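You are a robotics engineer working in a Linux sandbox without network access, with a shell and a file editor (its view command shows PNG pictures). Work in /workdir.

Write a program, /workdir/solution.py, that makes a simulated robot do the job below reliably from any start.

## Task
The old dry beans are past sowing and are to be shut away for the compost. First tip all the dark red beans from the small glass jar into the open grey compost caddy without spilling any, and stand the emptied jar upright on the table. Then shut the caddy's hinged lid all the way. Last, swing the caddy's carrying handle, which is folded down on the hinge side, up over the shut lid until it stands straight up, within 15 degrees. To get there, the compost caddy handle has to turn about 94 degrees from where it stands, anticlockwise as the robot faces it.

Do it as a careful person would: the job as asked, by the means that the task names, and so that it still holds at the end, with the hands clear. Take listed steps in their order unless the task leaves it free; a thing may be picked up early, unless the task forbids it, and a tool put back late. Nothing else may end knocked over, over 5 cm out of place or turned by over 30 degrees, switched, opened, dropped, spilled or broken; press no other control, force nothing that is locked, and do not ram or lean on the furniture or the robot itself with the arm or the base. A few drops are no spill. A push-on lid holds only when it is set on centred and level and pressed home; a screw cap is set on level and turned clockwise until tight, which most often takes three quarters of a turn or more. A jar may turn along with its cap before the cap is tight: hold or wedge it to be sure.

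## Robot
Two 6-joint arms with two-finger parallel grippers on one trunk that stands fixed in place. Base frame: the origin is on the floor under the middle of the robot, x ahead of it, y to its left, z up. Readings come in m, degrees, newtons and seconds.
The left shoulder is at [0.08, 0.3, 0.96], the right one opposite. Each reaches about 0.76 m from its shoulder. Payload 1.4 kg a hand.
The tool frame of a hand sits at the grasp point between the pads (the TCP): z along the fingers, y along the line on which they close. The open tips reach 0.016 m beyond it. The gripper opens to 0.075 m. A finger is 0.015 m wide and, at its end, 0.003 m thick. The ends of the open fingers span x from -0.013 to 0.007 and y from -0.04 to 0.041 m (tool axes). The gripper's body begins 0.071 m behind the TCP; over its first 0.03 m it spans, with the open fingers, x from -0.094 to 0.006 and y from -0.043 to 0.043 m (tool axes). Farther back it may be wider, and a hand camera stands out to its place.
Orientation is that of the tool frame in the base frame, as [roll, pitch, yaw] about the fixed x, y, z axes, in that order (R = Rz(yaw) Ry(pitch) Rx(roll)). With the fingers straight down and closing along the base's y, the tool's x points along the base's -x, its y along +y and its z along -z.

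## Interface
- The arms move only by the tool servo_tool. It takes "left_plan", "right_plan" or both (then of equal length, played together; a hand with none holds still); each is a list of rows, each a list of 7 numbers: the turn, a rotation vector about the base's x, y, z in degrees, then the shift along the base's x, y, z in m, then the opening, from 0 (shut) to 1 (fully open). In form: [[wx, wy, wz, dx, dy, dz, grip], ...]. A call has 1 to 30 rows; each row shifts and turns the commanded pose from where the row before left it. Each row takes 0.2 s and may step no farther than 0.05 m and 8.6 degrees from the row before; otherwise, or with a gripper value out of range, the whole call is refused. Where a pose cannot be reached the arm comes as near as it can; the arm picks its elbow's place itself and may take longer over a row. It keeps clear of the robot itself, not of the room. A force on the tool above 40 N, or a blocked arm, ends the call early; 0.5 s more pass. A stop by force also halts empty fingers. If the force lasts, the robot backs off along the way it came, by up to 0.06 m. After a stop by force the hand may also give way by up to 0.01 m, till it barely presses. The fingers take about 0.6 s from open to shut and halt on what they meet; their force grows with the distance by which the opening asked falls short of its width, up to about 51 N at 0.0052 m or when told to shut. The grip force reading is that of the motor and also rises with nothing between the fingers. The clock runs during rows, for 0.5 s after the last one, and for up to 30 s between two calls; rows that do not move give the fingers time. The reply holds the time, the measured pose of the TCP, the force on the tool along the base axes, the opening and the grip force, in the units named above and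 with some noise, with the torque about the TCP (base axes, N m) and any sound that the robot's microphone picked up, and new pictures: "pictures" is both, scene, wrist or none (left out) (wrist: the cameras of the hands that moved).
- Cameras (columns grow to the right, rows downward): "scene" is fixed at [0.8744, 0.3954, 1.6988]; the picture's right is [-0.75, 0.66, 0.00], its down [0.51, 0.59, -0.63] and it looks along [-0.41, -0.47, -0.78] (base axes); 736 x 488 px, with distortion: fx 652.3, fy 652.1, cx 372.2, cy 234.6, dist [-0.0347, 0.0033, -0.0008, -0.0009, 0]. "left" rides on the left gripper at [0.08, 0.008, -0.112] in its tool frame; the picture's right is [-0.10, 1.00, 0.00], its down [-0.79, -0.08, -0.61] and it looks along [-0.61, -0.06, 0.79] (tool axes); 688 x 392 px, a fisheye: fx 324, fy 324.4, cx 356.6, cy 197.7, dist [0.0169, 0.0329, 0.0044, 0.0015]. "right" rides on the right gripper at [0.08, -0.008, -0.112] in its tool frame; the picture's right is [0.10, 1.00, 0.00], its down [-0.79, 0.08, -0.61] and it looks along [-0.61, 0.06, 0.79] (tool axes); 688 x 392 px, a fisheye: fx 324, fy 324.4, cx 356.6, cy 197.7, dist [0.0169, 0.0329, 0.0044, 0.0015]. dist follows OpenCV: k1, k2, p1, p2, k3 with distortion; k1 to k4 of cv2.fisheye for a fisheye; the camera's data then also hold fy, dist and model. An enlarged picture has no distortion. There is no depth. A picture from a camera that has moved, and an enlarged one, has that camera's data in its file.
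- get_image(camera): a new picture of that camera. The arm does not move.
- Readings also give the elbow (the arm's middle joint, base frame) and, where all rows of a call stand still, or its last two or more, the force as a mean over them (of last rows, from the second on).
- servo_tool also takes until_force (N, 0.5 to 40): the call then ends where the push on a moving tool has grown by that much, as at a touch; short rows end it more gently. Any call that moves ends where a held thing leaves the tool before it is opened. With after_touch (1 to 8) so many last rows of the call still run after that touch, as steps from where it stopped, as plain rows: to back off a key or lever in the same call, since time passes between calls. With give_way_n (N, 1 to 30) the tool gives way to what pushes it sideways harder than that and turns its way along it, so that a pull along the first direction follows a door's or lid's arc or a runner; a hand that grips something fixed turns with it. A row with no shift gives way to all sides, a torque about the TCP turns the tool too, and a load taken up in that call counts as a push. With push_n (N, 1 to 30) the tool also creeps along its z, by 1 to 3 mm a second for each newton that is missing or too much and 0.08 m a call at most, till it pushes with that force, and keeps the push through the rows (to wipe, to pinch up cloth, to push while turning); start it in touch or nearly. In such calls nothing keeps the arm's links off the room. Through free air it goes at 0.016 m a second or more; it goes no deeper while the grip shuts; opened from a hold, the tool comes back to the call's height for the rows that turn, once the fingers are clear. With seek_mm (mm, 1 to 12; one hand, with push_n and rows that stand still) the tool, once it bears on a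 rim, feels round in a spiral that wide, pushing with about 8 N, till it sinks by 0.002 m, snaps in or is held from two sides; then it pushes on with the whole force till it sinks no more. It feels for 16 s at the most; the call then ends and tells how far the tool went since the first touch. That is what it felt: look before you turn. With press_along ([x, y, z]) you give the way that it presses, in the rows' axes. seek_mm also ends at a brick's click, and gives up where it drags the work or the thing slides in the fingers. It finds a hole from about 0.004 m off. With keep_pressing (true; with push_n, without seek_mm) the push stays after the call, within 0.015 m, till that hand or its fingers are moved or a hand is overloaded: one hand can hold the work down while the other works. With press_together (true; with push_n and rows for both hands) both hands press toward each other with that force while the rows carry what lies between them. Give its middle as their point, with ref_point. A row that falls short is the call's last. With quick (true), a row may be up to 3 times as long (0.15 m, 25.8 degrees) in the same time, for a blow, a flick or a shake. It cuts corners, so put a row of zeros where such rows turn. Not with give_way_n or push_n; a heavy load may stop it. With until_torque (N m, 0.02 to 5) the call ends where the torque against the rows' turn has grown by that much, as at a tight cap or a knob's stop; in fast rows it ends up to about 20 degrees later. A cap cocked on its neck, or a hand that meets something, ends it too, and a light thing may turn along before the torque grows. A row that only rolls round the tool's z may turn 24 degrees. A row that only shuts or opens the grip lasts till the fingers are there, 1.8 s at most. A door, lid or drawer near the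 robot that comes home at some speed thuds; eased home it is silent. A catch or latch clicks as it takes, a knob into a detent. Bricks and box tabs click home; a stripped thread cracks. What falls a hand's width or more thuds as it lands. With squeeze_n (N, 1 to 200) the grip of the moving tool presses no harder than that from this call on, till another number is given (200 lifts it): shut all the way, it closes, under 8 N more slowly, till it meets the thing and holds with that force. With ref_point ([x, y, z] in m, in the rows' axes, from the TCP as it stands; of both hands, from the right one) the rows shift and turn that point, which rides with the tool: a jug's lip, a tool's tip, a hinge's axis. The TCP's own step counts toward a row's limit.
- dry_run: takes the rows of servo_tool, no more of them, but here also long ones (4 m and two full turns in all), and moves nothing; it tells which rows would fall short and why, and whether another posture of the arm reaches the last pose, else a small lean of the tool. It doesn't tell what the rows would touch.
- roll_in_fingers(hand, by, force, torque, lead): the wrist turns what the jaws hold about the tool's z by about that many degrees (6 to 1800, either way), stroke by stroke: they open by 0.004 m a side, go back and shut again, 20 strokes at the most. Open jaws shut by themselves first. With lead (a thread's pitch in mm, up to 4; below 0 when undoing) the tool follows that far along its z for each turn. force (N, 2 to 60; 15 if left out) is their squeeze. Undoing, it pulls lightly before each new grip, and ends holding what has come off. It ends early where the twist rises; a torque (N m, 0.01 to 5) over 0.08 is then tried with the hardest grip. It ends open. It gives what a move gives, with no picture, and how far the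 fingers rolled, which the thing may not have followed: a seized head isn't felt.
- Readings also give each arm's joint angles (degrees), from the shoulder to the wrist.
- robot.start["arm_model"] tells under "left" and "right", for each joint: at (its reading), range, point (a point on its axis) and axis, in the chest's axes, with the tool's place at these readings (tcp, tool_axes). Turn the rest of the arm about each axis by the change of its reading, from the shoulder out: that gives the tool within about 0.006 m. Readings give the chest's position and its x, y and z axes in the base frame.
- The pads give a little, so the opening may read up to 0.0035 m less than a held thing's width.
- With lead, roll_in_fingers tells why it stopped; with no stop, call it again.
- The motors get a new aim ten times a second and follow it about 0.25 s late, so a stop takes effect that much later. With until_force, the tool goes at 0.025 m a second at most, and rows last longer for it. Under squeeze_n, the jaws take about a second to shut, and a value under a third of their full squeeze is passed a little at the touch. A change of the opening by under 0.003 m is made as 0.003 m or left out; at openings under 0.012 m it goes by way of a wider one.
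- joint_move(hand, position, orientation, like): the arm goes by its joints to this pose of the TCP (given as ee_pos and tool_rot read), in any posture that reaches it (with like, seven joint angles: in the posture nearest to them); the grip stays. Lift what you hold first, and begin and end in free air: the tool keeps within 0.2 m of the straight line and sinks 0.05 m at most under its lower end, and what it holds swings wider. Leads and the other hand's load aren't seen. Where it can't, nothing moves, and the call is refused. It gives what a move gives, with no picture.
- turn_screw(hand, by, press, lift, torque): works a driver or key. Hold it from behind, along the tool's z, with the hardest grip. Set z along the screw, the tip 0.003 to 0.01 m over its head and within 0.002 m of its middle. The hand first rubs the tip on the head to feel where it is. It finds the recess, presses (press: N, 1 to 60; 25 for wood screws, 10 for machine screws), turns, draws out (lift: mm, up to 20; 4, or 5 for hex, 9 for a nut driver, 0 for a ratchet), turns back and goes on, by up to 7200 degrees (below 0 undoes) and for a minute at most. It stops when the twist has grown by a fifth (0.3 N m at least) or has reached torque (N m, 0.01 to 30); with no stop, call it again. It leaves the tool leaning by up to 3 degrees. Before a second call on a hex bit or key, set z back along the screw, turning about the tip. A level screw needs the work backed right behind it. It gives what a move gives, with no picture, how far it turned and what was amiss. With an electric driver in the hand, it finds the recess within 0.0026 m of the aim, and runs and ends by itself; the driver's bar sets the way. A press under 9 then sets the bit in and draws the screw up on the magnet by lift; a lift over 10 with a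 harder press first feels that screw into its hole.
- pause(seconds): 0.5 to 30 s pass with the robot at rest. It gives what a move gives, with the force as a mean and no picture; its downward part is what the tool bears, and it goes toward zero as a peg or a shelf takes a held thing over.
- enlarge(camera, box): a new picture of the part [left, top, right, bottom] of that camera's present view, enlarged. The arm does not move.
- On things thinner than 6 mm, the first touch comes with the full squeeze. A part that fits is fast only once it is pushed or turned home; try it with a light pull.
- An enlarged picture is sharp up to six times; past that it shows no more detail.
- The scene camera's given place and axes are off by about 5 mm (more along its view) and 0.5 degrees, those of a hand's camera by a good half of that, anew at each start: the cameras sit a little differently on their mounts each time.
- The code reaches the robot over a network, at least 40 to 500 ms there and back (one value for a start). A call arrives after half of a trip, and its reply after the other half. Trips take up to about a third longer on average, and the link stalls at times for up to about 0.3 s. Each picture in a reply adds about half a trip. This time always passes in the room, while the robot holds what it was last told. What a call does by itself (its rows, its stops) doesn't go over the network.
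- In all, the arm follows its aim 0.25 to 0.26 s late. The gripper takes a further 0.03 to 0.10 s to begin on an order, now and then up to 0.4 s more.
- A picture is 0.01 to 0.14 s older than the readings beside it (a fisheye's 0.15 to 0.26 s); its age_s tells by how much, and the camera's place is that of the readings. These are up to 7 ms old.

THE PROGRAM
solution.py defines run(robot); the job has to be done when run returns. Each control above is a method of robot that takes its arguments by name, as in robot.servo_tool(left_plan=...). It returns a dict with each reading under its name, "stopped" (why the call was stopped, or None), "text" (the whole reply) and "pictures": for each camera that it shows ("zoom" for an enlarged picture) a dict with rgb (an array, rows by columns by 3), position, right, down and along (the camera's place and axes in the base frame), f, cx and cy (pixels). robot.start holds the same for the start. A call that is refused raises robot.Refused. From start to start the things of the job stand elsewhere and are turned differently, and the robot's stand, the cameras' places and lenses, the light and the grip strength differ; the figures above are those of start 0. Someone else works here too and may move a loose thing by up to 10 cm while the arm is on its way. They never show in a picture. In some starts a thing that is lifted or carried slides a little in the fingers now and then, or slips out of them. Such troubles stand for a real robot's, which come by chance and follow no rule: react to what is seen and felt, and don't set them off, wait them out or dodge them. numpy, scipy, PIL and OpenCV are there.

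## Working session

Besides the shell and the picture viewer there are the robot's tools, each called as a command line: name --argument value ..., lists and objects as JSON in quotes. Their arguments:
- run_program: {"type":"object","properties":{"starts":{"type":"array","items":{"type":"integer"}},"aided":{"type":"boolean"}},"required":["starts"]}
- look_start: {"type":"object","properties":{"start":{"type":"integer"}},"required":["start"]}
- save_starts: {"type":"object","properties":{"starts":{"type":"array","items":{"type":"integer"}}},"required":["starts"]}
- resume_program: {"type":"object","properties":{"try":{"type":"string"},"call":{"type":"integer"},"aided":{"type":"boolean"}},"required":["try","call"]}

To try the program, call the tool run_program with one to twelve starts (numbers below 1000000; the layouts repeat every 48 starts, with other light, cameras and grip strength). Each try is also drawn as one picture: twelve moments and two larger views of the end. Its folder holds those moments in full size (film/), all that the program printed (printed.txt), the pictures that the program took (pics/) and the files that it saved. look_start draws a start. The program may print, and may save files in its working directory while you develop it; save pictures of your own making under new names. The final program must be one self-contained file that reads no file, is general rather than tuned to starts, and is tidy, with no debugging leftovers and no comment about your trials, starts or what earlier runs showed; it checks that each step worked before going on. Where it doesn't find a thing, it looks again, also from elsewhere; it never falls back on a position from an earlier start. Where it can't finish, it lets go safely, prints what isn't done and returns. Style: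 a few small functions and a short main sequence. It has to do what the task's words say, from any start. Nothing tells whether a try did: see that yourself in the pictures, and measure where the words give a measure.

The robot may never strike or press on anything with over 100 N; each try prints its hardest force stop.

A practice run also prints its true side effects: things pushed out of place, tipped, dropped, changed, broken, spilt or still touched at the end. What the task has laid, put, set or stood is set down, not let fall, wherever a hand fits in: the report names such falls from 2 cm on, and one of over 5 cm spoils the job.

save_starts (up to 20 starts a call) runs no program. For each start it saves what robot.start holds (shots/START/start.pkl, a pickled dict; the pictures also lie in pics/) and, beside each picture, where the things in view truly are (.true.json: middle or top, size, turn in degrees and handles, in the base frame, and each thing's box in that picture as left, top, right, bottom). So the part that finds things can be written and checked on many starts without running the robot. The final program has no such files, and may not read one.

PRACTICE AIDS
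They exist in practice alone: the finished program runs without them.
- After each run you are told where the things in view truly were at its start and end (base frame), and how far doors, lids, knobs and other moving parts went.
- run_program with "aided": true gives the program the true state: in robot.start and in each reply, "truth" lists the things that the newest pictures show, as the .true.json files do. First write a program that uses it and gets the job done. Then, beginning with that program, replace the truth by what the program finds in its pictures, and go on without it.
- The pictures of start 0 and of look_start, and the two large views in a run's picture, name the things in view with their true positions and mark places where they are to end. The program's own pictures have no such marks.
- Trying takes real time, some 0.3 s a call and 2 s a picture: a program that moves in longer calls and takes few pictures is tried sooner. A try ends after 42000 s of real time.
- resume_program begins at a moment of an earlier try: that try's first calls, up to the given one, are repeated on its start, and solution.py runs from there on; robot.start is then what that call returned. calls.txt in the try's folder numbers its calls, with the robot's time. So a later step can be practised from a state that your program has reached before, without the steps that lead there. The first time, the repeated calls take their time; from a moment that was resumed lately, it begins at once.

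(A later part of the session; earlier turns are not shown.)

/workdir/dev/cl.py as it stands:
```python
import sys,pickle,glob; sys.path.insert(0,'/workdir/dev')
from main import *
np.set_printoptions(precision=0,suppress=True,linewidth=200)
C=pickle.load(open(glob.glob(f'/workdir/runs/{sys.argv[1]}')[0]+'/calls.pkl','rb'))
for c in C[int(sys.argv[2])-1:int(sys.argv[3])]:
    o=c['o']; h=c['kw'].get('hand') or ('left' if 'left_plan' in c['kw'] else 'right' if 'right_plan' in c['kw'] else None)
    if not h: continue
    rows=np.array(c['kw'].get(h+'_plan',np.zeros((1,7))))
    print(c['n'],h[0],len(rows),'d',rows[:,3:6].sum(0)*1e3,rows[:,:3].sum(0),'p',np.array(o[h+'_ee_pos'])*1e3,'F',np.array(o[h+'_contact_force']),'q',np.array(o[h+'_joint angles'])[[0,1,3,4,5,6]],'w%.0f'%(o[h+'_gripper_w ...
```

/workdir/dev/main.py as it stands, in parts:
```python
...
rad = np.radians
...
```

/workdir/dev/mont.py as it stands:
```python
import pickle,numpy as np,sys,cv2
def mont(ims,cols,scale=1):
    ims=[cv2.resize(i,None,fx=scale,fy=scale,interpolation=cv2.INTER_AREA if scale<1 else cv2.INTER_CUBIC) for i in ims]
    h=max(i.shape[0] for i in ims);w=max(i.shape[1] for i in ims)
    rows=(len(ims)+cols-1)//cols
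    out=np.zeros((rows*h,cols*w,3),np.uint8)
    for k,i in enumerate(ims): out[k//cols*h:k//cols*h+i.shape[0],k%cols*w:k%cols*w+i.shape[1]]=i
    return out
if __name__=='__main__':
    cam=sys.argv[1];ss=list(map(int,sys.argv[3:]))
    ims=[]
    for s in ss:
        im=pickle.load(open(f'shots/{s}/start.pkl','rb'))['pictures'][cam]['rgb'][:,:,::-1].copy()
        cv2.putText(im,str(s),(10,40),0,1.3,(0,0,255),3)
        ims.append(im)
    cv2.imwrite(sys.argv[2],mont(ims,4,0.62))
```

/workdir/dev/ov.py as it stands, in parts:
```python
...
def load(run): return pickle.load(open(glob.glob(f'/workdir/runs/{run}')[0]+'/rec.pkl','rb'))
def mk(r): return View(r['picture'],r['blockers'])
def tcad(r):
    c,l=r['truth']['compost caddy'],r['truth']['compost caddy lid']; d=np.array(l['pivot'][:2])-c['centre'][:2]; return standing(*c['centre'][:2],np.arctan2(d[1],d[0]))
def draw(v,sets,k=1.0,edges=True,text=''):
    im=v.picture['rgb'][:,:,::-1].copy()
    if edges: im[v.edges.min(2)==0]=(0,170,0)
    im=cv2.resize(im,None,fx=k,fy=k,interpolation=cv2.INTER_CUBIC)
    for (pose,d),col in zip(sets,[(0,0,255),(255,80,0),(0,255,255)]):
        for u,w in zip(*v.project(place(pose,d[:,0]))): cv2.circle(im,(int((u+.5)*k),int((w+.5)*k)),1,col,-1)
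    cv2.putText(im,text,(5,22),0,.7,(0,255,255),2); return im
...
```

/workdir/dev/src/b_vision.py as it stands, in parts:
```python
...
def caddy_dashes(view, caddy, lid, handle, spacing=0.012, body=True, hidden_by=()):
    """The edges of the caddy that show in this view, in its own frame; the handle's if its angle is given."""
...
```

run_program --starts '[22,1,25,12,43,20]' --aided true

```text
start 22: the program ran to its end; ended at 379 s after 193 calls; force stops 0; side effects: none; picture: runs/024_start22/film.png
truly, at the start (base frame, m): jar of bean seeds middle [0.82, -0.293, 0.783], turned -1.0 degrees; compost caddy middle [0.493, 0.147, 0.834], turned -111.0 degrees; patio table top [0.718, 0.103, 0.74], turned -45.0 degrees; compost caddy lid middle [0.615, 0.101, 1.019], turned to 108.0 degrees (shut 0.0, open 108.0); compost caddy handle middle [0.581, 0.114, 0.893], turned to -94.0 degrees (shut -94.0, open 94.0); sponge middle [0.152, 0.385, 0.756]; watering can middle [0.332, 0.53, 0.846], turned 135.0 degrees; garden trowel middle [0.647, 0.358, 0.755], turned -37.0 degrees; leaf stalk middle [0.65, 0.54, 1.02], turned to -0.0 degrees (shut 0.0, open 60.0); elephant ear bulb middle [0.443, 0.717, 0.789], turned 115.0 degrees
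truly, at the end (base frame, m): jar of bean seeds middle [0.716, -0.284, 0.783], turned 27.0 degrees; compost caddy middle [0.483, 0.16, 0.834], turned -117.0 degrees; patio table top [0.718, 0.103, 0.74], turned -45.0 degrees; compost caddy lid middle [0.482, 0.16, 0.935], turned to -0.0 degrees (shut 0.0, open 108.0); compost caddy handle middle [0.482, 0.16, 0.994], turned to 1.0 degrees (shut -94.0, open 94.0); watering can middle [0.332, 0.53, 0.846], turned 135.0 degrees; sponge middle [0.152, 0.385, 0.756]
truly, parts that move: compost caddy lid turns from 0 (shut) to 108 (open) degrees: 108 at the start, -0 to 108 on the way, -0 at the end; compost caddy handle turns from -94 (shut) to 94 (open) degrees: -94 at the start, -94 to 5.1 on the way, 1 at the end; leaf stalk turns from 0 (shut) to 60 (open) degrees: -0 at the start, -0 to -0 on the way, -0 at the end
tip_beans: the fingers have missed the jar
raise_handle: the right arm stopped in row 8 (right hand): the held thing left the tool; the commanded pose is

start 1: the program ran to its end; ended at 238 s after 105 calls; force stops 0; side effects: none; picture: runs/024_start1/film.png
truly, at the start (base frame, m): jar of bean seeds middle [0.732, -0.159, 0.783], turned 53.0 degrees; compost caddy middle [0.618, 0.129, 0.834], turned -167.0 degrees; patio table top [0.718, 0.173, 0.74], turned -45.0 degrees; compost caddy lid middle [0.648, 0.002, 1.019], turned to 108.0 degrees (shut 0.0, open 108.0); compost caddy handle middle [0.639, 0.038, 0.893], turned to -94.0 degrees (shut -94.0, open 94.0); garden trowel middle [0.647, 0.428, 0.755], turned -37.0 degrees; sponge middle [0.152, 0.456, 0.756]; watering can middle [0.332, 0.601, 0.846], turned 135.0 degrees; leaf stalk middle [0.65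, 0.61, 1.02], turned to -0.0 degrees (shut 0.0, open 60.0); elephant ear plant middle [0.778, 0.523, 0.898], turned -45.0 degrees; grey clay pot middle [0.777, 0.524, 0.812], turned -45.0 degrees
truly, at the end (base frame, m): jar of bean seeds middle [0.729, -0.158, 0.783], turned 58.0 degrees; compost caddy middle [0.622, 0.131, 0.834], turned -168.0 degrees; patio table top [0.718, 0.173, 0.74], turned -45.0 degrees; compost caddy lid middle [0.622, 0.132, 0.935], turned to -0.0 degrees (shut 0.0, open 108.0); compost caddy handle middle [0.623, 0.127, 0.994], turned to -2.7 degrees (shut -94.0, open 94.0); watering can middle [0.332, 0.601, 0.846], turned 135.0 degrees; sponge middle [0.152, 0.456, 0.756]
truly, parts that move: compost caddy lid turns from 0 (shut) to 108 (open) degrees: 108 at the start, -0 to 108 on the way, -0 at the end; compost caddy handle turns from -94 (shut) to 94 (open) degrees: -94 at the start, -94 to -2.7 on the way, -2.7 at the end; leaf stalk turns from 0 (shut) to 60 (open) degrees: -0 at the start, -0 to -0 on the way, 0 at the end; leaf stalk turns from 0 (shut) to 60 (open) degrees: -0 at the start, -0 to -0 on the way, -0 at the end; leaf stalk turns from 0 (shut) to 60 (open) degrees: 0 at the start, 0 to 0 on the way, 0 at the end; leaf stalk turns from 0 (shut) to 60 (open) degrees: -0 at the start, -0 to -0 on the way, -0 at the end

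start 25: the program ran to its end; ended at 235 s after 129 calls; force stops 0; side effects: caddy was pushed out of place; picture: runs/024_start25/film.png
truly, at the start (base frame, m): jar of bean seeds middle [0.605, -0.033, 0.783], turned -177.0 degrees; compost caddy middle [0.402, 0.169, 0.834], turned -14.0 degrees; patio table top [0.647, 0.173, 0.74], turned -45.0 degrees; compost caddy lid middle [0.434, 0.295, 1.019], turned to 108.0 degrees (shut 0.0, open 108.0); compost caddy handle middle [0.425, 0.26, 0.893], turned to -94.0 degrees (shut -94.0, open 94.0); garden trowel middle [0.577, 0.428, 0.755], turned -37.0 degrees; watering can middle [0.262, 0.601, 0.846], turned 135.0 degrees; leaf stalk middle [0.579, 0.61, 1.02], turned to -0.0 degrees (shut 0.0, open 60.0); sponge middle [0.081, 0.456, 0.756]; elephant ear plant middle [0.707, 0.523, 0.898], turned -45.0 degrees; grey clay pot middle [0.707, 0.524, 0.812], turned -45.0 degrees; elephant ear bulb middle [0.373, 0.788, 0.789], turned 115.0 degrees
truly, at the end (base frame, m): jar of bean seeds middle [0.597, -0.041, 0.783], turned -179.0 degrees; compost caddy middle [0.402, 0.118, 0.834], turned -12.0 degrees; patio table top [0.647, 0.173, 0.74], turned -45.0 degrees; compost caddy lid middle [0.402, 0.117, 0.935], turned to -0.0 degrees (shut 0.0, open 108.0); compost caddy handle middle [0.405, 0.127, 0.993], turned to -6.1 degrees (shut -94.0, open 94.0); watering can middle [0.262, 0.601, 0.846], turned 135.0 degrees; leaf stalk middle [0.579, 0.61, 1.02], turned to -0.0 degrees (shut 0.0, open 60.0)
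truly, parts that move: compost caddy lid turns from 0 (shut) to 108 (open) degrees: 108 at the start, -0 to 108 on the way, -0 at the end; compost caddy handle turns from -94 (shut) to 94 (open) degrees: -94 at the start, -94 to -6.1 on the way, -6.1 at the end; leaf stalk turns from 0 (shut) to 60 (open) degrees: -0 at the start, -0 to -0 on the way, -0 at the end; leaf stalk turns from 0 (shut) to 60 (open) degrees: -0 at the start, -0 to -0 on the way, -0 at the end; leaf stalk turns from 0 (shut) to 60 (open) degrees: -0 at the start, -0 to -0 on the way, -0 at the end; leaf stalk turns from 0 (shut) to 60 (open) degrees: 0 at the start, 0 to 0 on the way, 0 at the end
clear_view: the left arm fell short of a pose
tip_beans: the right arm stopped in row 5 (right hand): the held thing left the tool; the commanded pose is no
raise_handle: the left arm stopped in row 6 (left hand): the held thing left the tool; the commanded pose is n

start 12: the program ran to its end; ended at 245 s after 114 calls; force stops 0; side effects: none; picture: runs/024_start12/film.png
truly, at the start (base frame, m): jar of bean seeds middle [0.576, -0.137, 0.783], turned 58.0 degrees; compost caddy middle [0.481, 0.035, 0.834], turned -135.0 degrees; compost caddy lid middle [0.574, -0.057, 1.019], turned to 108.0 degrees (shut 0.0, open 108.0); compost caddy handle middle [0.548, -0.031, 0.893], turned to -94.0 degrees (shut -94.0, open 94.0); garden trowel middle [0.612, 0.393, 0.755], turned -37.0 degrees; watering can middle [0.297, 0.566, 0.846], turned 135.0 degrees; leaf stalk middle [0.615, 0.575, 1.02], turned to -0.0 degrees (shut 0.0, open 60.0); elephant ear plant middle [0.743, 0.488, 0.898], turned -45.0 degrees; grey clay pot middle [0.742, 0.488, 0.812], turned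 -45.0 degrees
truly, at the end (base frame, m): jar of bean seeds middle [0.572, -0.133, 0.783], turned 59.0 degrees; compost caddy middle [0.479, 0.041, 0.834], turned -138.0 degrees; compost caddy lid middle [0.478, 0.041, 0.935], turned to -0.0 degrees (shut 0.0, open 108.0); compost caddy handle middle [0.48, 0.039, 0.994], turned to -1.3 degrees (shut -94.0, open 94.0); watering can middle [0.297, 0.566, 0.846], turned 135.0 degrees; leaf stalk middle [0.615, 0.575, 1.02], turned to -0.0 degrees (shut 0.0, open 60.0)
truly, parts that move: compost caddy lid turns from 0 (shut) to 108 (open) degrees: 108 at the start, -0 to 108 on the way, -0 at the end; compost caddy handle turns from -94 (shut) to 94 (open) degrees: -94 at the start, -94 to -1.2 on the way, -1.3 at the end; leaf stalk turns from 0 (shut) to 60 (open) degrees: -0 at the start, -0 to -0 on the way, -0 at the end

start 43: the program ran to its end; ended at 362 s after 147 calls; force stops 0; side effects: none; picture: runs/024_start43/film.png
truly, at the start (base frame, m): jar of bean seeds middle [0.742, -0.209, 0.783], turned 70.0 degrees; compost caddy middle [0.653, 0.04, 0.834], turned 66.0 degrees; patio table top [0.88, 0.015, 0.74], turned -90.0 degrees; compost caddy lid middle [0.534, 0.093, 1.019], turned to 108.0 degrees (shut 0.0, open 108.0); compost caddy handle middle [0.568, 0.078, 0.893], turned to -94.0 degrees (shut -94.0, open 94.0); green mixing tub middle [0.71, -0.55, 0.776], turned -90.0 degrees; sponge middle [0.68, 0.615, 0.756]
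truly, at the end (base frame, m): jar of bean seeds middle [0.742, -0.206, 0.783], turned 72.0 degrees; compost caddy middle [0.666, 0.047, 0.834], turned 76.0 degrees; patio table top [0.88, 0.015, 0.74], turned -90.0 degrees; compost caddy lid middle [0.667, 0.047, 0.935], turned to -0.0 degrees (shut 0.0, open 108.0); compost caddy handle middle [0.665, 0.048, 0.994], turned to -0.6 degrees (shut -94.0, open 94.0)
truly, parts that move: compost caddy lid turns from 0 (shut) to 108 (open) degrees: 108 at the start, -0 to 108 on the way, -0 at the end; compost caddy handle turns from -94 (shut) to 94 (open) degrees: -94 at the start, -94 to -0.6 on the way, -0.6 at the end
raise_handle: the handle doesn't stand straight up

start 20: the program ran to its end; ended at 253 s after 133 calls; force stops 0; side effects: none; picture: runs/024_start20/film.png
truly, at the start (base frame, m): jar of bean seeds middle [0.796, -0.093, 0.783], turned 126.0 degrees; compost caddy middle [0.6, 0.068, 0.834], turned 2.0 degrees; patio table top [0.718, 0.173, 0.74], turned -45.0 degrees; compost caddy lid middle [0.596, 0.199, 1.019], turned to 108.0 degrees (shut 0.0, open 108.0); compost caddy handle middle [0.598, 0.162, 0.893], turned to -94.0 degrees (shut -94.0, open 94.0); garden trowel middle [0.647, 0.428, 0.755], turned -37.0 degrees; sponge middle [0.152, 0.456, 0.756]; watering can middle [0.332, 0.601, 0.846], turned 135.0 degrees; leaf stalk middle [0.65, 0.61, 1.02], turned to -0.0 degrees (shut 0.0, open 60.0); elephant ear plant middle [0.778, 0.523, 0.898], turned -45.0 degrees; grey clay pot middle [0.777, 0.524, 0.812], turned -45.0 degrees
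truly, at the end (base frame, m): jar of bean seeds middle [0.703, -0.12, 0.783], turned 120.0 degrees; compost caddy middle [0.599, 0.066, 0.834], turned 2.0 degrees; patio table top [0.718, 0.173, 0.74], turned -45.0 degrees; compost caddy lid middle [0.599, 0.065, 0.935], turned to -0.0 degrees (shut 0.0, open 108.0); compost caddy handle middle [0.599, 0.074, 0.994], turned to -4.5 degrees (shut -94.0, open 94.0); watering can middle [0.332, 0.601, 0.846], turned 135.0 degrees; sponge middle [0.152, 0.456, 0.756]
truly, parts that move: compost caddy lid turns from 0 (shut) to 108 (open) degrees: 108 at the start, -0 to 108 on the way, -0 at the end; compost caddy handle turns from -94 (shut) to 94 (open) degrees: -94 at the start, -94 to -4.5 on the way, -4.5 at the end; leaf stalk turns from 0 (shut) to 60 (open) degrees: -0 at the start, -0 to -0 on the way, -0 at the end; leaf stalk turns from 0 (shut) to 60 (open) degrees: -0 at the start, -0 to -0 on the way, -0 at the end; leaf stalk turns from 0 (shut) to 60 (open) degrees: 0 at the start, 0 to 0 on the way, 0 at the end; leaf stalk turns from 0 (shut) to 60 (open) degrees: -0 at the start, -0 to -0 on the way, -0 at the end
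```

```bash
cd /workdir/dev; grep -v "route\|   ! .*stops so" ../runs/024_start25/log.txt | cut -c1-200
```

```text
  0.0 == clear_view call 0
  0.0 update None ['caddy', 'jar'] missing [] caddy [ -3 -13   0  -1] jar [ -5 -11   0] scores [0.51, 0.52, 0.34, 0.43, 0.41, 0.33, 0.9, 0.37]
  8.7    ! 2 ["left hand out of reach, approached as far as the arm can: row 5 (row 5: the arm can't take that pose from this posture; short by 0.032 m and 5.0 degrees)"]
  8.7 HITCH clear_view the left arm fell short of a pose
  8.7 PRINT clear_view: the left arm fell short of a pose
  8.7 == clear_view call 2
  8.7 update 2 ['caddy', 'jar'] missing [] caddy [ -3 -13   0  -1] jar [ -5 -11   0] scores [0.52, 0.9, 0.39]
 19.2 == tip_beans call 6
 19.2 update 7 ['caddy', 'jar'] missing [] caddy [ -3 -13   0   0] jar [ -5 -12   0] scores [0.53, 0.92, 0.34]
 19.2 plan_grasp left 0.7
 19.2 plan_grasp right 0.1
 21.4 grip right 0.075 -> 0.0751
 26.9 update 10 ['caddy', 'jar'] missing [] caddy [ -2 -13   0  -1] jar [ -5 -11   0] scores [0.51, 0.89, 0.38]
 26.9 sight_jar 11 moved [-2  8  3] err [-7 -4  3] inhand [-55   9 176] 0.95
 32.1    settle [-1  0  3] -> [1 0 1] 1 [ 0.   0.4 -0.4  0.5 -0.2  0. ]
 32.1 sight_jar 15 moved [ 5  2 -6] err [-2 -1 -2] inhand [-15   0  98] 0.85
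 32.1 plan_grasp right 0.1
 35.3    settle [-1  0  4] -> [2 0 0] 1 [-0.1  0.8 -0.8  0.8  0.3 -0.2]
 35.3 sight_jar 18 moved [ 7 -2  1] err [ 5 -3 -1] inhand [-11  -4  49] 0.98
 37.4    settle [-1  0  0] -> [-1  0  0] 0 [-0.1  0.8 -0.8  0.8  0.3 -0.2]
 37.4 sight_jar 20 moved [-5 -1  0] err [-1 -4 -2] inhand [ 5  0 -3] 1.06
 41.6    settle [ 0  0 -5] -> [0 0 1] 3 [-0.  -1.   0.3 -0.1  0.1 -0. ]
 43.0 grip right 0 -> 0.0659
 43.0 sight_jar 26 moved [ 1 -2  1] err [-1 -4 -1] inhand [ 3 -3  1] 1.03
 46.6    settle [4 2 6] -> [4 2 5] 1 [-0.1 -0.1  0.3  1.   0.2  0. ]
 48.3    ! 29 ['stopped in row 5 (right hand): the held thing left the tool; the commanded pose is now the measured one']
 48.3 HITCH tip_beans the right arm stopped in row 5 (right hand): the held thing left the tool; the commanded pose is now the measured one
 48.3 PRINT tip_beans: the right arm stopped in row 5 (right hand): the held thing left the tool; the commanded pose is now the measured one
 49.9 == let_go call 30
 51.8 grip right 0.075 -> 0.0751
 56.4 == tip_beans call 33
 56.4 update 34 ['caddy', 'jar'] missing [] caddy [ -2 -13   0  -1] jar [ -4 -10   0] scores [0.5, 0.92, 0.36]
 56.4 plan_grasp left 0.6
 56.4 plan_grasp right 0.1
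 58.6 grip right 0.075 -> 0.0751
 60.9 update 37 ['caddy', 'jar'] missing [] caddy [ -2 -13   0   0] jar [ -4 -11   0] scores [0.53, 0.93, 0.37]
 60.9 sight_jar 38 moved [16 10 -6] err [12 -1 -6] inhand [-58  -3 195] 0.88
 65.4    settle [-2  0  2] -> [-2  0  2] 0 [0. 0. 0. 0. 0. 0.]
 65.4 sight_jar 41 moved [-11   0   5] err [ 2 -1 -1] inhand [-18   4  82] 0.98
 65.4 plan_grasp right 0.1
 68.4    settle [ 0 -1  4] -> [0 0 1] 1 [ 0.2  0.4 -0.4  0.4 -0.1  0.1]
 68.4 sight_jar 44 moved [-5  1 -2] err [-3  1 -3] inhand [-3  3 44] 0.96
 70.5    settle [ 0 -1  2] -> [ 0 -1  2] 0 [ 0.2  0.4 -0.4  0.4 -0.1  0.1]
 70.5 sight_jar 46 moved [ 1 -1  1] err [-2 -1 -2] inhand [ 4 -1  3] 1.04
 71.8    settle [-1  0  1] -> [-1  0  1] 0 [ 0.2  0.4 -0.4  0.4 -0.1  0.1]
 73.2 grip right 0 -> 0.0661
 73.2 sight_jar 49 moved [ 0 -3  0] err [-3 -3 -2] inhand [ 5 -3  0] 1.02
 76.2    settle [ 1  0 -6] -> [ 1  0 -6] 0 [0. 0. 0. 0. 0. 0.]
 77.8    held jar err [-2  0  1] tilt 0 0 w 0.0661
 77.8 held: pitch 21 h 64 d -3 1.08
 77.8 plan_pour 0.3 side [-29. -29. -25. -17. -14.] gap 42
 91.5    settle [ 4 -2  5] -> [0 0 2] 1 [0.2 0.5 0.1 0.1 0.6 0.6]
 91.5    held jar err [-2  0  8] tilt 66 61 w 0.0661
 91.5 update 56 ['caddy'] missing [] caddy [ -2 -13   0  -1] jar None scores [0.55]
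 91.5    held jar err [-2  0  8] tilt 66 61 w 0.0661
 91.5 held: pitch 20 h 63 d -3 1.01
 91.5 sight_caddy 57 moved [-5 13  5] err [-8  1  5 -1] 0.88 rel [ 6 -1  3]
 95.6    settle [-3  1  0] -> [-3  1  0] 0 [0.2 0.5 0.1 0.1 0.6 0.6]
 95.6    held jar err [ 0 -1  8] tilt 85 80 w 0.0661
101.5    settle [-2  1 -6] -> [-1  1 -2] 1 [-0.1  0.2 -0.1  0.1  0.9  0.6]
101.5    held jar err [ 1 -2  9] tilt 104 98 w 0.0661
109.2    settle [-1  2  2] -> [-1  2  2] 0 [-0.1  0.2 -0.1  0.1  0.9  0.6]
109.2    held jar err [ 2 -4 10] tilt 123 116 w 0.0659
125.0    held jar err [-1 -1  0] tilt 0 10 w 0.0655
125.0 held: pitch 26 h 64 d -4 0.86
125.0 bean_area 8 mm2
125.0 == stand_jar call 70
125.0 == set_down call 70
127.8    settle [-2 -1  3] -> [0 0 1] 1 [ 0.   0.6 -0.7  0.4 -0.1 -0.1]
135.9 == let_go call 77
137.3 grip right 0.075 -> 0.0751
141.8 sight_jar 81 moved [20 11  3] err [5 3 0] inhand [ 20   1 144] 0.74
141.8 == nudge_lid call 81
141.8 update 82 ['caddy'] missing [] caddy [ -2 -13   0   0] jar [-15  -8  -2] scores [0.52]
141.8 plan_nudge left 1.0
141.8 plan_nudge right 31.0
151.9 grip left 0 -> 0.0
158.6 update 87 ['caddy'] missing [] caddy [ -2 -13   0   0] jar [-15  -8  -2] scores [0.53]
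163.1 == press_lid call 89
163.1 update 90 ['caddy'] missing [] caddy [ -2 -14   0  -1] jar [-15  -8  -2] scores [0.46]
163.1 plan_press left 3.0
163.1 plan_press right 3.7
165.4 grip left 0 -> 0.0
170.8 update 93 ['caddy'] missing [] caddy [ -2 -15   0  -1] jar [-15  -8  -2] scores [0.52]
177.3    ! 98 ['heard: click']
179.7 == raise_handle call 99
186.5 update 102 ['caddy'] missing [] caddy [ -2 -14   0  -2] jar [-15  -8  -2] scores [0.49]
186.5 handle -88.0 0.58 true -94.0 lid -0.0
186.5 plan_swing left 1.9
186.5 plan_swing right 4.4
191.7 grip left 0.055 -> 0.0547
197.8 update 106 ['caddy'] missing [] caddy [-7 -7  0 -1] jar [-15  -8  -2] scores [0.5]
197.8 sight_caddy 107 moved [  1 -13   5] err [ -6 -20   5  -1] 0.86 rel 
204.7    settle [1 1 6] -> [0 0 1] 1 [-0.1  0.3  0.6 -0.5  0.1 -0.3]
207.4    settle [3 4 3] -> [2 2 1] 1 [-0.4  0.7  0.3  0.5  0.1 -0.4]
211.7 grip left 0 -> 0.0122
220.7    settle [-1  3 -5] -> [-2  0 -4] 4 [ 0.2 -0.9 -0.6 -1.2 -1.  -0.6]
220.7 update 121 ['caddy'] missing [] caddy [  -8   -6    0 -179] jar [-15  -8  -2] scores [0.16, 0.41, 0.41, 0.41, 0.42, 0.25, 0.39]
220.7 handle 6.0 0.57 true -9.0 lid -0.0
224.8    ! 123 ['stopped in row 6 (left hand): the held thing left the tool; the commanded pose is now the measured one']
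226.4 grip left 0.055 -> 0.0553
228.4 HITCH raise_handle the left arm stopped in row 6 (left hand): the held thing left the tool; the commanded pose is now the measured one
228.4 PRINT raise_handle: the left arm stopped in row 6 (left hand): the held thing left the tool; the commanded pose is now the measured one
228.4 == raise_handle call 125
234.4 update 128 ['caddy'] missing [] caddy [  -2  -11    0 -178] jar [-15  -8  -2] scores [0.5]
234.4 handle 4.5 0.58 true -6.1 lid -0.0
234.4 == withdraw call 129
234.4 end real 304
```

```bash
cd /workdir/dev; cat > tr.py <<'E'
import sys,pickle,glob,numpy as np
C=pickle.load(open(glob.glob(f'/workdir/runs/{sys.argv[1]}')[0]+'/calls.pkl','rb'))
last={}
for c in C:
    t=c['truth']; o=[]
    for n,k in (('jar of bean seeds','jar'),('compost caddy','caddy')):
        if n in t:
            p=np.array(t[n]['centre'])*1e3; y=t[n]['yaw']
            if k in last and (np.abs(p-last[k][0]).max()>2.5 or (k=='caddy' and abs(y-last[k][1])>1.5)) and (k=='caddy' or max(p[2],last[k][0][2])<790): o.append('%s %s turn %.0f'%(k,(p-last[k][0]).round(),y-last[k][1]))
            last[k]=(p,y)
    if o: print(c['n'],c['step'],c['kind'],*o)
E
for s in 25 22 43 12 1 20; do echo start $s; python tr.py "024*t$s"; done
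```

```text
start 25
25 tip_beans servo_tool jar [ 1. -3.  0.] turn -1
27 tip_beans servo_tool jar [-3. -3.  0.] turn 0
29 tip_beans servo_tool jar [-18.  -9.   0.] turn 1
74 stand_jar servo_tool jar [3. 1. 1.] turn 0
75 stand_jar servo_tool jar [4. 2. 0.] turn 0
78 stand_jar servo_tool jar [ 5.  4. -3.] turn 0
112 raise_handle servo_tool caddy [ 0. -5.  0.] turn -3
115 raise_handle servo_tool caddy [ -6. -10.   0.] turn -3
116 raise_handle servo_tool caddy [  5. -39.   0.] turn 5
123 raise_handle servo_tool caddy [2. 4. 0.] turn 3
start 22
31 tip_beans servo_tool jar [-9. 19.  1.] turn 60
55 tip_beans servo_tool jar [ 0. -4.  0.] turn 0
57 tip_beans servo_tool jar [0. 0. 4.] turn 0
79 tip_beans servo_tool jar [ 7. -2.  0.] turn -11
82 tip_beans servo_tool jar [ 0. -3.  0.] turn -1
112 stand_jar servo_tool jar [-6.  1. -3.] turn -3
169 raise_handle servo_tool caddy [-6.  3.  2.] turn -4
170 raise_handle servo_tool caddy [-3.  9. -2.] turn -2
start 43
98 raise_handle servo_tool caddy [ 5.  1. -1.] turn 3
129 raise_handle servo_tool caddy [4. 2. 1.] turn 1
130 raise_handle servo_tool caddy [ 4.  3. -1.] turn 4
start 12
90 raise_handle servo_tool caddy [-2.  5.  0.] turn -3
start 1
20 tip_beans servo_tool jar [-1.  3.  0.] turn 1
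91 raise_handle servo_tool caddy [5. 3. 0.] turn -1
start 20
23 tip_beans servo_tool jar [3. 1. 0.] turn -6
```

```bash
cd /workdir/dev; cat > g7.py <<'E'
from ov import *
ims=[]
for run in sys.argv[1:]:
    R=[r for r in load(run) if r['camera']!='scene' and r['step']=='raise_handle']
    for r in R:
        v=mk(r); t=tcad(r); ang=rad(r['truth']['compost caddy handle']['now'])
        if r['fits']: f=r['fits'][0][1]; s=r['fits'][0][2]
        ims.append(draw(v,[(f,caddy_dashes(v,f,0,r['handle'],.006))],.9,edges=False,text='%s %d %.2f h%.0f/%.0f'%(run,r['n'],s,np.degrees(r['handle']),np.degrees(ang))))
cv2.imwrite('v.png',mont(ims[:15],3))
E
python g7.py '024*25' '024*22' '024*43'; python cl.py '024*25' 105 124 | cut -c1-180; for s in 22 43; do sed -n '/== raise_handle/,$p' ../runs/024_start$s/log.txt | grep -v "route\|settle" | cut -c1-170; done
```

```text
105 l 25 d [ 118. -204. -136.] [-65.  66. -59.] p [ 343.  266. 1030.] F [-7. -2. -3.] q [-14.  13.  89.  85.  49.  -9.] w55   
108 l 14 d [155.  29. -88.] [ -8. -23.  -1.] p [501. 292. 947.] F [1. 1. 2.] q [-16.  36.  79.  52.  35. -10.] w55   
109 l 4 d [  9. -19. -14.] [-0.  0. -0.] p [511. 275. 935.] F [2. 2. 2.] q [-14.  36.  81.  45.  35.  -5.] w55   
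110 l 2 d [-1. -1. -5.] [-0.  1.  0.] p [509. 274. 930.] F [-2. -0.  2.] q [-14.  36.  82.  44.  35.  -5.] w55   
112 l 5 d [ 12. -26. -19.] [ 0. -0.  0.] p [525. 251. 913.] F [2. 1. 3.] q [-11.  38.  85.  35.  37.   1.] w55   
113 l 2 d [-2. -3. -2.] [-0.  1. -0.] p [524. 250. 910.] F [-3. -0.  1.] q [-10.  38.  85.  35.  36.   1.] w55   
115 l 3 d [0. 0. 0.] [0. 0. 0.] p [522. 249. 904.] F [-2. -1. -1.] q [-10.  38.  85.  35.  38.   1.] w12   
116 l 22 d [ -31. -121.  122.] [37. -7. -2.] p [ 489.  128. 1027.] F [-3.  2. -2.] q [18. 26. 65. 60. 82.  9.] w14   
117 l 2 d [ 1. -3.  4.] [-1. -1.  0.] p [ 488.  125. 1027.] F [2. 0. 2.] q [19. 26. 65. 60. 83.  9.] w14   
118 l 2 d [ 2. -0.  5.] [-1. -1. -0.] p [ 488.  124. 1028.] F [ 2. -0.  1.] q [19. 26. 65. 60. 82.  9.] w14   
119 l 2 d [2. 0. 6.] [-1. -1.  0.] p [ 488.  123. 1028.] F [ 3. -1. -0.] q [19. 26. 65. 60. 82.  9.] w14   
120 l 2 d [2. 2. 6.] [-0. -1.  0.] p [ 488.  125. 1029.] F [ 1. -0. -3.] q [18. 26. 64. 60. 82.  9.] w14   
123 l 6 d [ 3. 13. -0.] [-6.  1. -0.] p [ 494.  133. 1037.] F [-3.  1. -2.] q [15. 25. 65. 58. 76. 10.] w0 6 (left hand): the held thing left the tool;   
124 l 3 d [0. 0. 0.] [0. 0. 0.] p [ 494.  133. 1037.] F [-2.  0. -2.] q [15. 25. 65. 58. 76. 10.] w55   
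254.0 == raise_handle call 132
261.0 update 135 ['caddy'] missing [] caddy [  5 -15   0  -1] jar [35  1 15] scores [0.53]
261.0 handle -92.5 0.67 true -94.0 lid -0.0
261.0 plan_swing left 1.3
261.0 plan_swing right 0.5
266.6 grip right 0.055 -> 0.0553
275.1 update 140 ['caddy'] missing [] caddy [  6 -16   0  -2] jar [35  1 15] scores [0.51]
275.1 sight_caddy 141 moved [-1 22  4] err [ 5  6  4 -2] 0.72 rel 
289.1 grip right 0 -> 0.0129
291.3    ! 149 ['stopped in row 8 (right hand): the held thing left the tool; the commanded pose is now the measured one']
293.1 grip right 0.055 -> 0.0546
295.2 HITCH raise_handle the right arm stopped in row 8 (right hand): the held thing left the tool; the commanded pose is now the measured one
295.2 PRINT raise_handle: the right arm stopped in row 8 (right hand): the held thing left the tool; the commanded pose is now the measured one
295.2 == raise_handle call 151
303.2 update 154 ['caddy'] missing [] caddy [  6 -17   0  -1] jar [35  1 15] scores [0.51]
303.2 handle -94.0 0.77 true -94.0 lid -0.0
303.2 plan_swing left 1.2
303.2 plan_swing right 0.5
308.5 grip right 0.055 -> 0.0546
317.2 update 159 ['caddy'] missing [] caddy [  5 -16   0  -1] jar [35  1 15] scores [0.51]
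317.2 sight_caddy 160 moved [-5 35  3] err [-1 20  3 -1] 0.74 rel 
332.6 grip right 0 -> 0.0154
351.4 update 177 ['caddy'] missing [] caddy [  6 -15   0   0] jar [35  1 15] scores [0.46]
351.4 handle -13.4 0.56 true -13.2 lid -0.0
362.8 update 186 ['caddy'] missing [] caddy [  7 -15   0 179] jar [35  1 15] scores [0.37, 0.39, 0.45, 0.44, 0.4, 0.38, 0.35]
362.8 handle 0.0 0.60 true 1.0 lid -0.0
367.8 grip right 0.055 -> 0.0546
377.6 update 192 ['caddy'] missing [] caddy [   6  -15    0 -180] jar [35  1 15] scores [0.47]
377.6 handle 0.0 0.62 true 1.0 lid -0.0
377.6 == withdraw call 193
377.6 end real 454
193.6 == raise_handle call 79
203.6 update 83 ['caddy'] missing [] caddy [ 2 -9  0  1] jar [ 9  0 11] scores [0.49]
203.6 handle -94.0 0.56 true -94.0 lid -0.0
203.6 plan_swing left 1.3
203.6 plan_swing right 0.5
210.0 grip right 0.055 -> 0.0554
218.9 update 88 ['caddy'] missing [] caddy [ 3 -2  0  1] jar [ 9  0 11] scores [0.5]
218.9 sight_caddy 89 moved [-11  10   3] err [-7  8  3  1] 0.93 rel 
234.4 grip right 0 -> 0.0151
246.8 update 99 ['caddy'] missing [] caddy [   3   -8    0 -180] jar [ 9  0 11] scores [0.37, 0.41, 0.4, 0.36, 0.37, 0.39, 0.39]
246.8 handle 6.0 0.56 true -5.7 lid -0.0
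254.9 update 103 ['caddy'] missing [] caddy [   4   -8    0 -180] jar [ 9  0 11] scores [0.43, 0.43, 0.41, 0.3, 0.34, 0.42, 0.26]
254.9 handle 10.4 0.52 true -11.6 lid -0.0
261.8 update 106 ['caddy'] missing [] caddy [   3   -8    0 -180] jar [ 9  0 11] scores [0.37, 0.37, 0.34, 0.35, 0.34, 0.24, 0.24]
261.8 handle 22.4 0.61 true -23.1 lid -0.0
272.7 grip right 0.055 -> 0.0545
283.2 update 113 ['caddy'] missing [] caddy [  4  -8   0 180] jar [ 9  0 11] scores [0.38, 0.38, 0.35, 0.38, 0.39, 0.35, 0.25]
283.2 handle 94.0 0.59 true -94.0 lid -0.0
283.2 HITCH raise_handle the handle doesn't stand straight up
283.2 PRINT raise_handle: the handle doesn't stand straight up
283.2 == raise_handle call 114
283.2 update 115 ['caddy'] missing [] caddy [  4  -9   0 180] jar [ 9  0 11] scores [0.55]
283.2 handle 94.0 0.57 true -94.0 lid -0.0
283.2 plan_swing left 1.6
283.2 plan_swing right 0.8
293.6 grip right 0.055 -> 0.0545
302.8 update 120 ['caddy'] missing [] caddy [   4   -9    0 -179] jar [ 9  0 11] scores [0.51]
302.8 sight_caddy 121 moved [-12  17   3] err [  -8    8    3 -179] 0.87 rel 
318.6 grip right 0 -> 0.0151
333.9 update 133 ['caddy'] missing ['caddy'] caddy [ -4 -13   0 176] jar [ 9  0 11] scores [0.35, 0.36, 0.35, 0.35, 0.35, 0.28, 0.29]
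333.9 handle 9.0 0.67 true -8.8 lid -0.0
345.6 update 140 ['caddy'] missing [] caddy [  4 -10   0 179] jar [ 9  0 11] scores [0.47]
345.6 handle 1.5 0.51 true -0.7 lid -0.0
349.3 grip right 0.055 -> 0.0549
360.0 update 146 ['caddy'] missing [] caddy [  4  -7   0 179] jar [ 9  0 11] scores [0.47]
360.0 handle 1.5 0.51 true -0.6 lid -0.0
360.0 == withdraw call 147
360.0 end real 440
```

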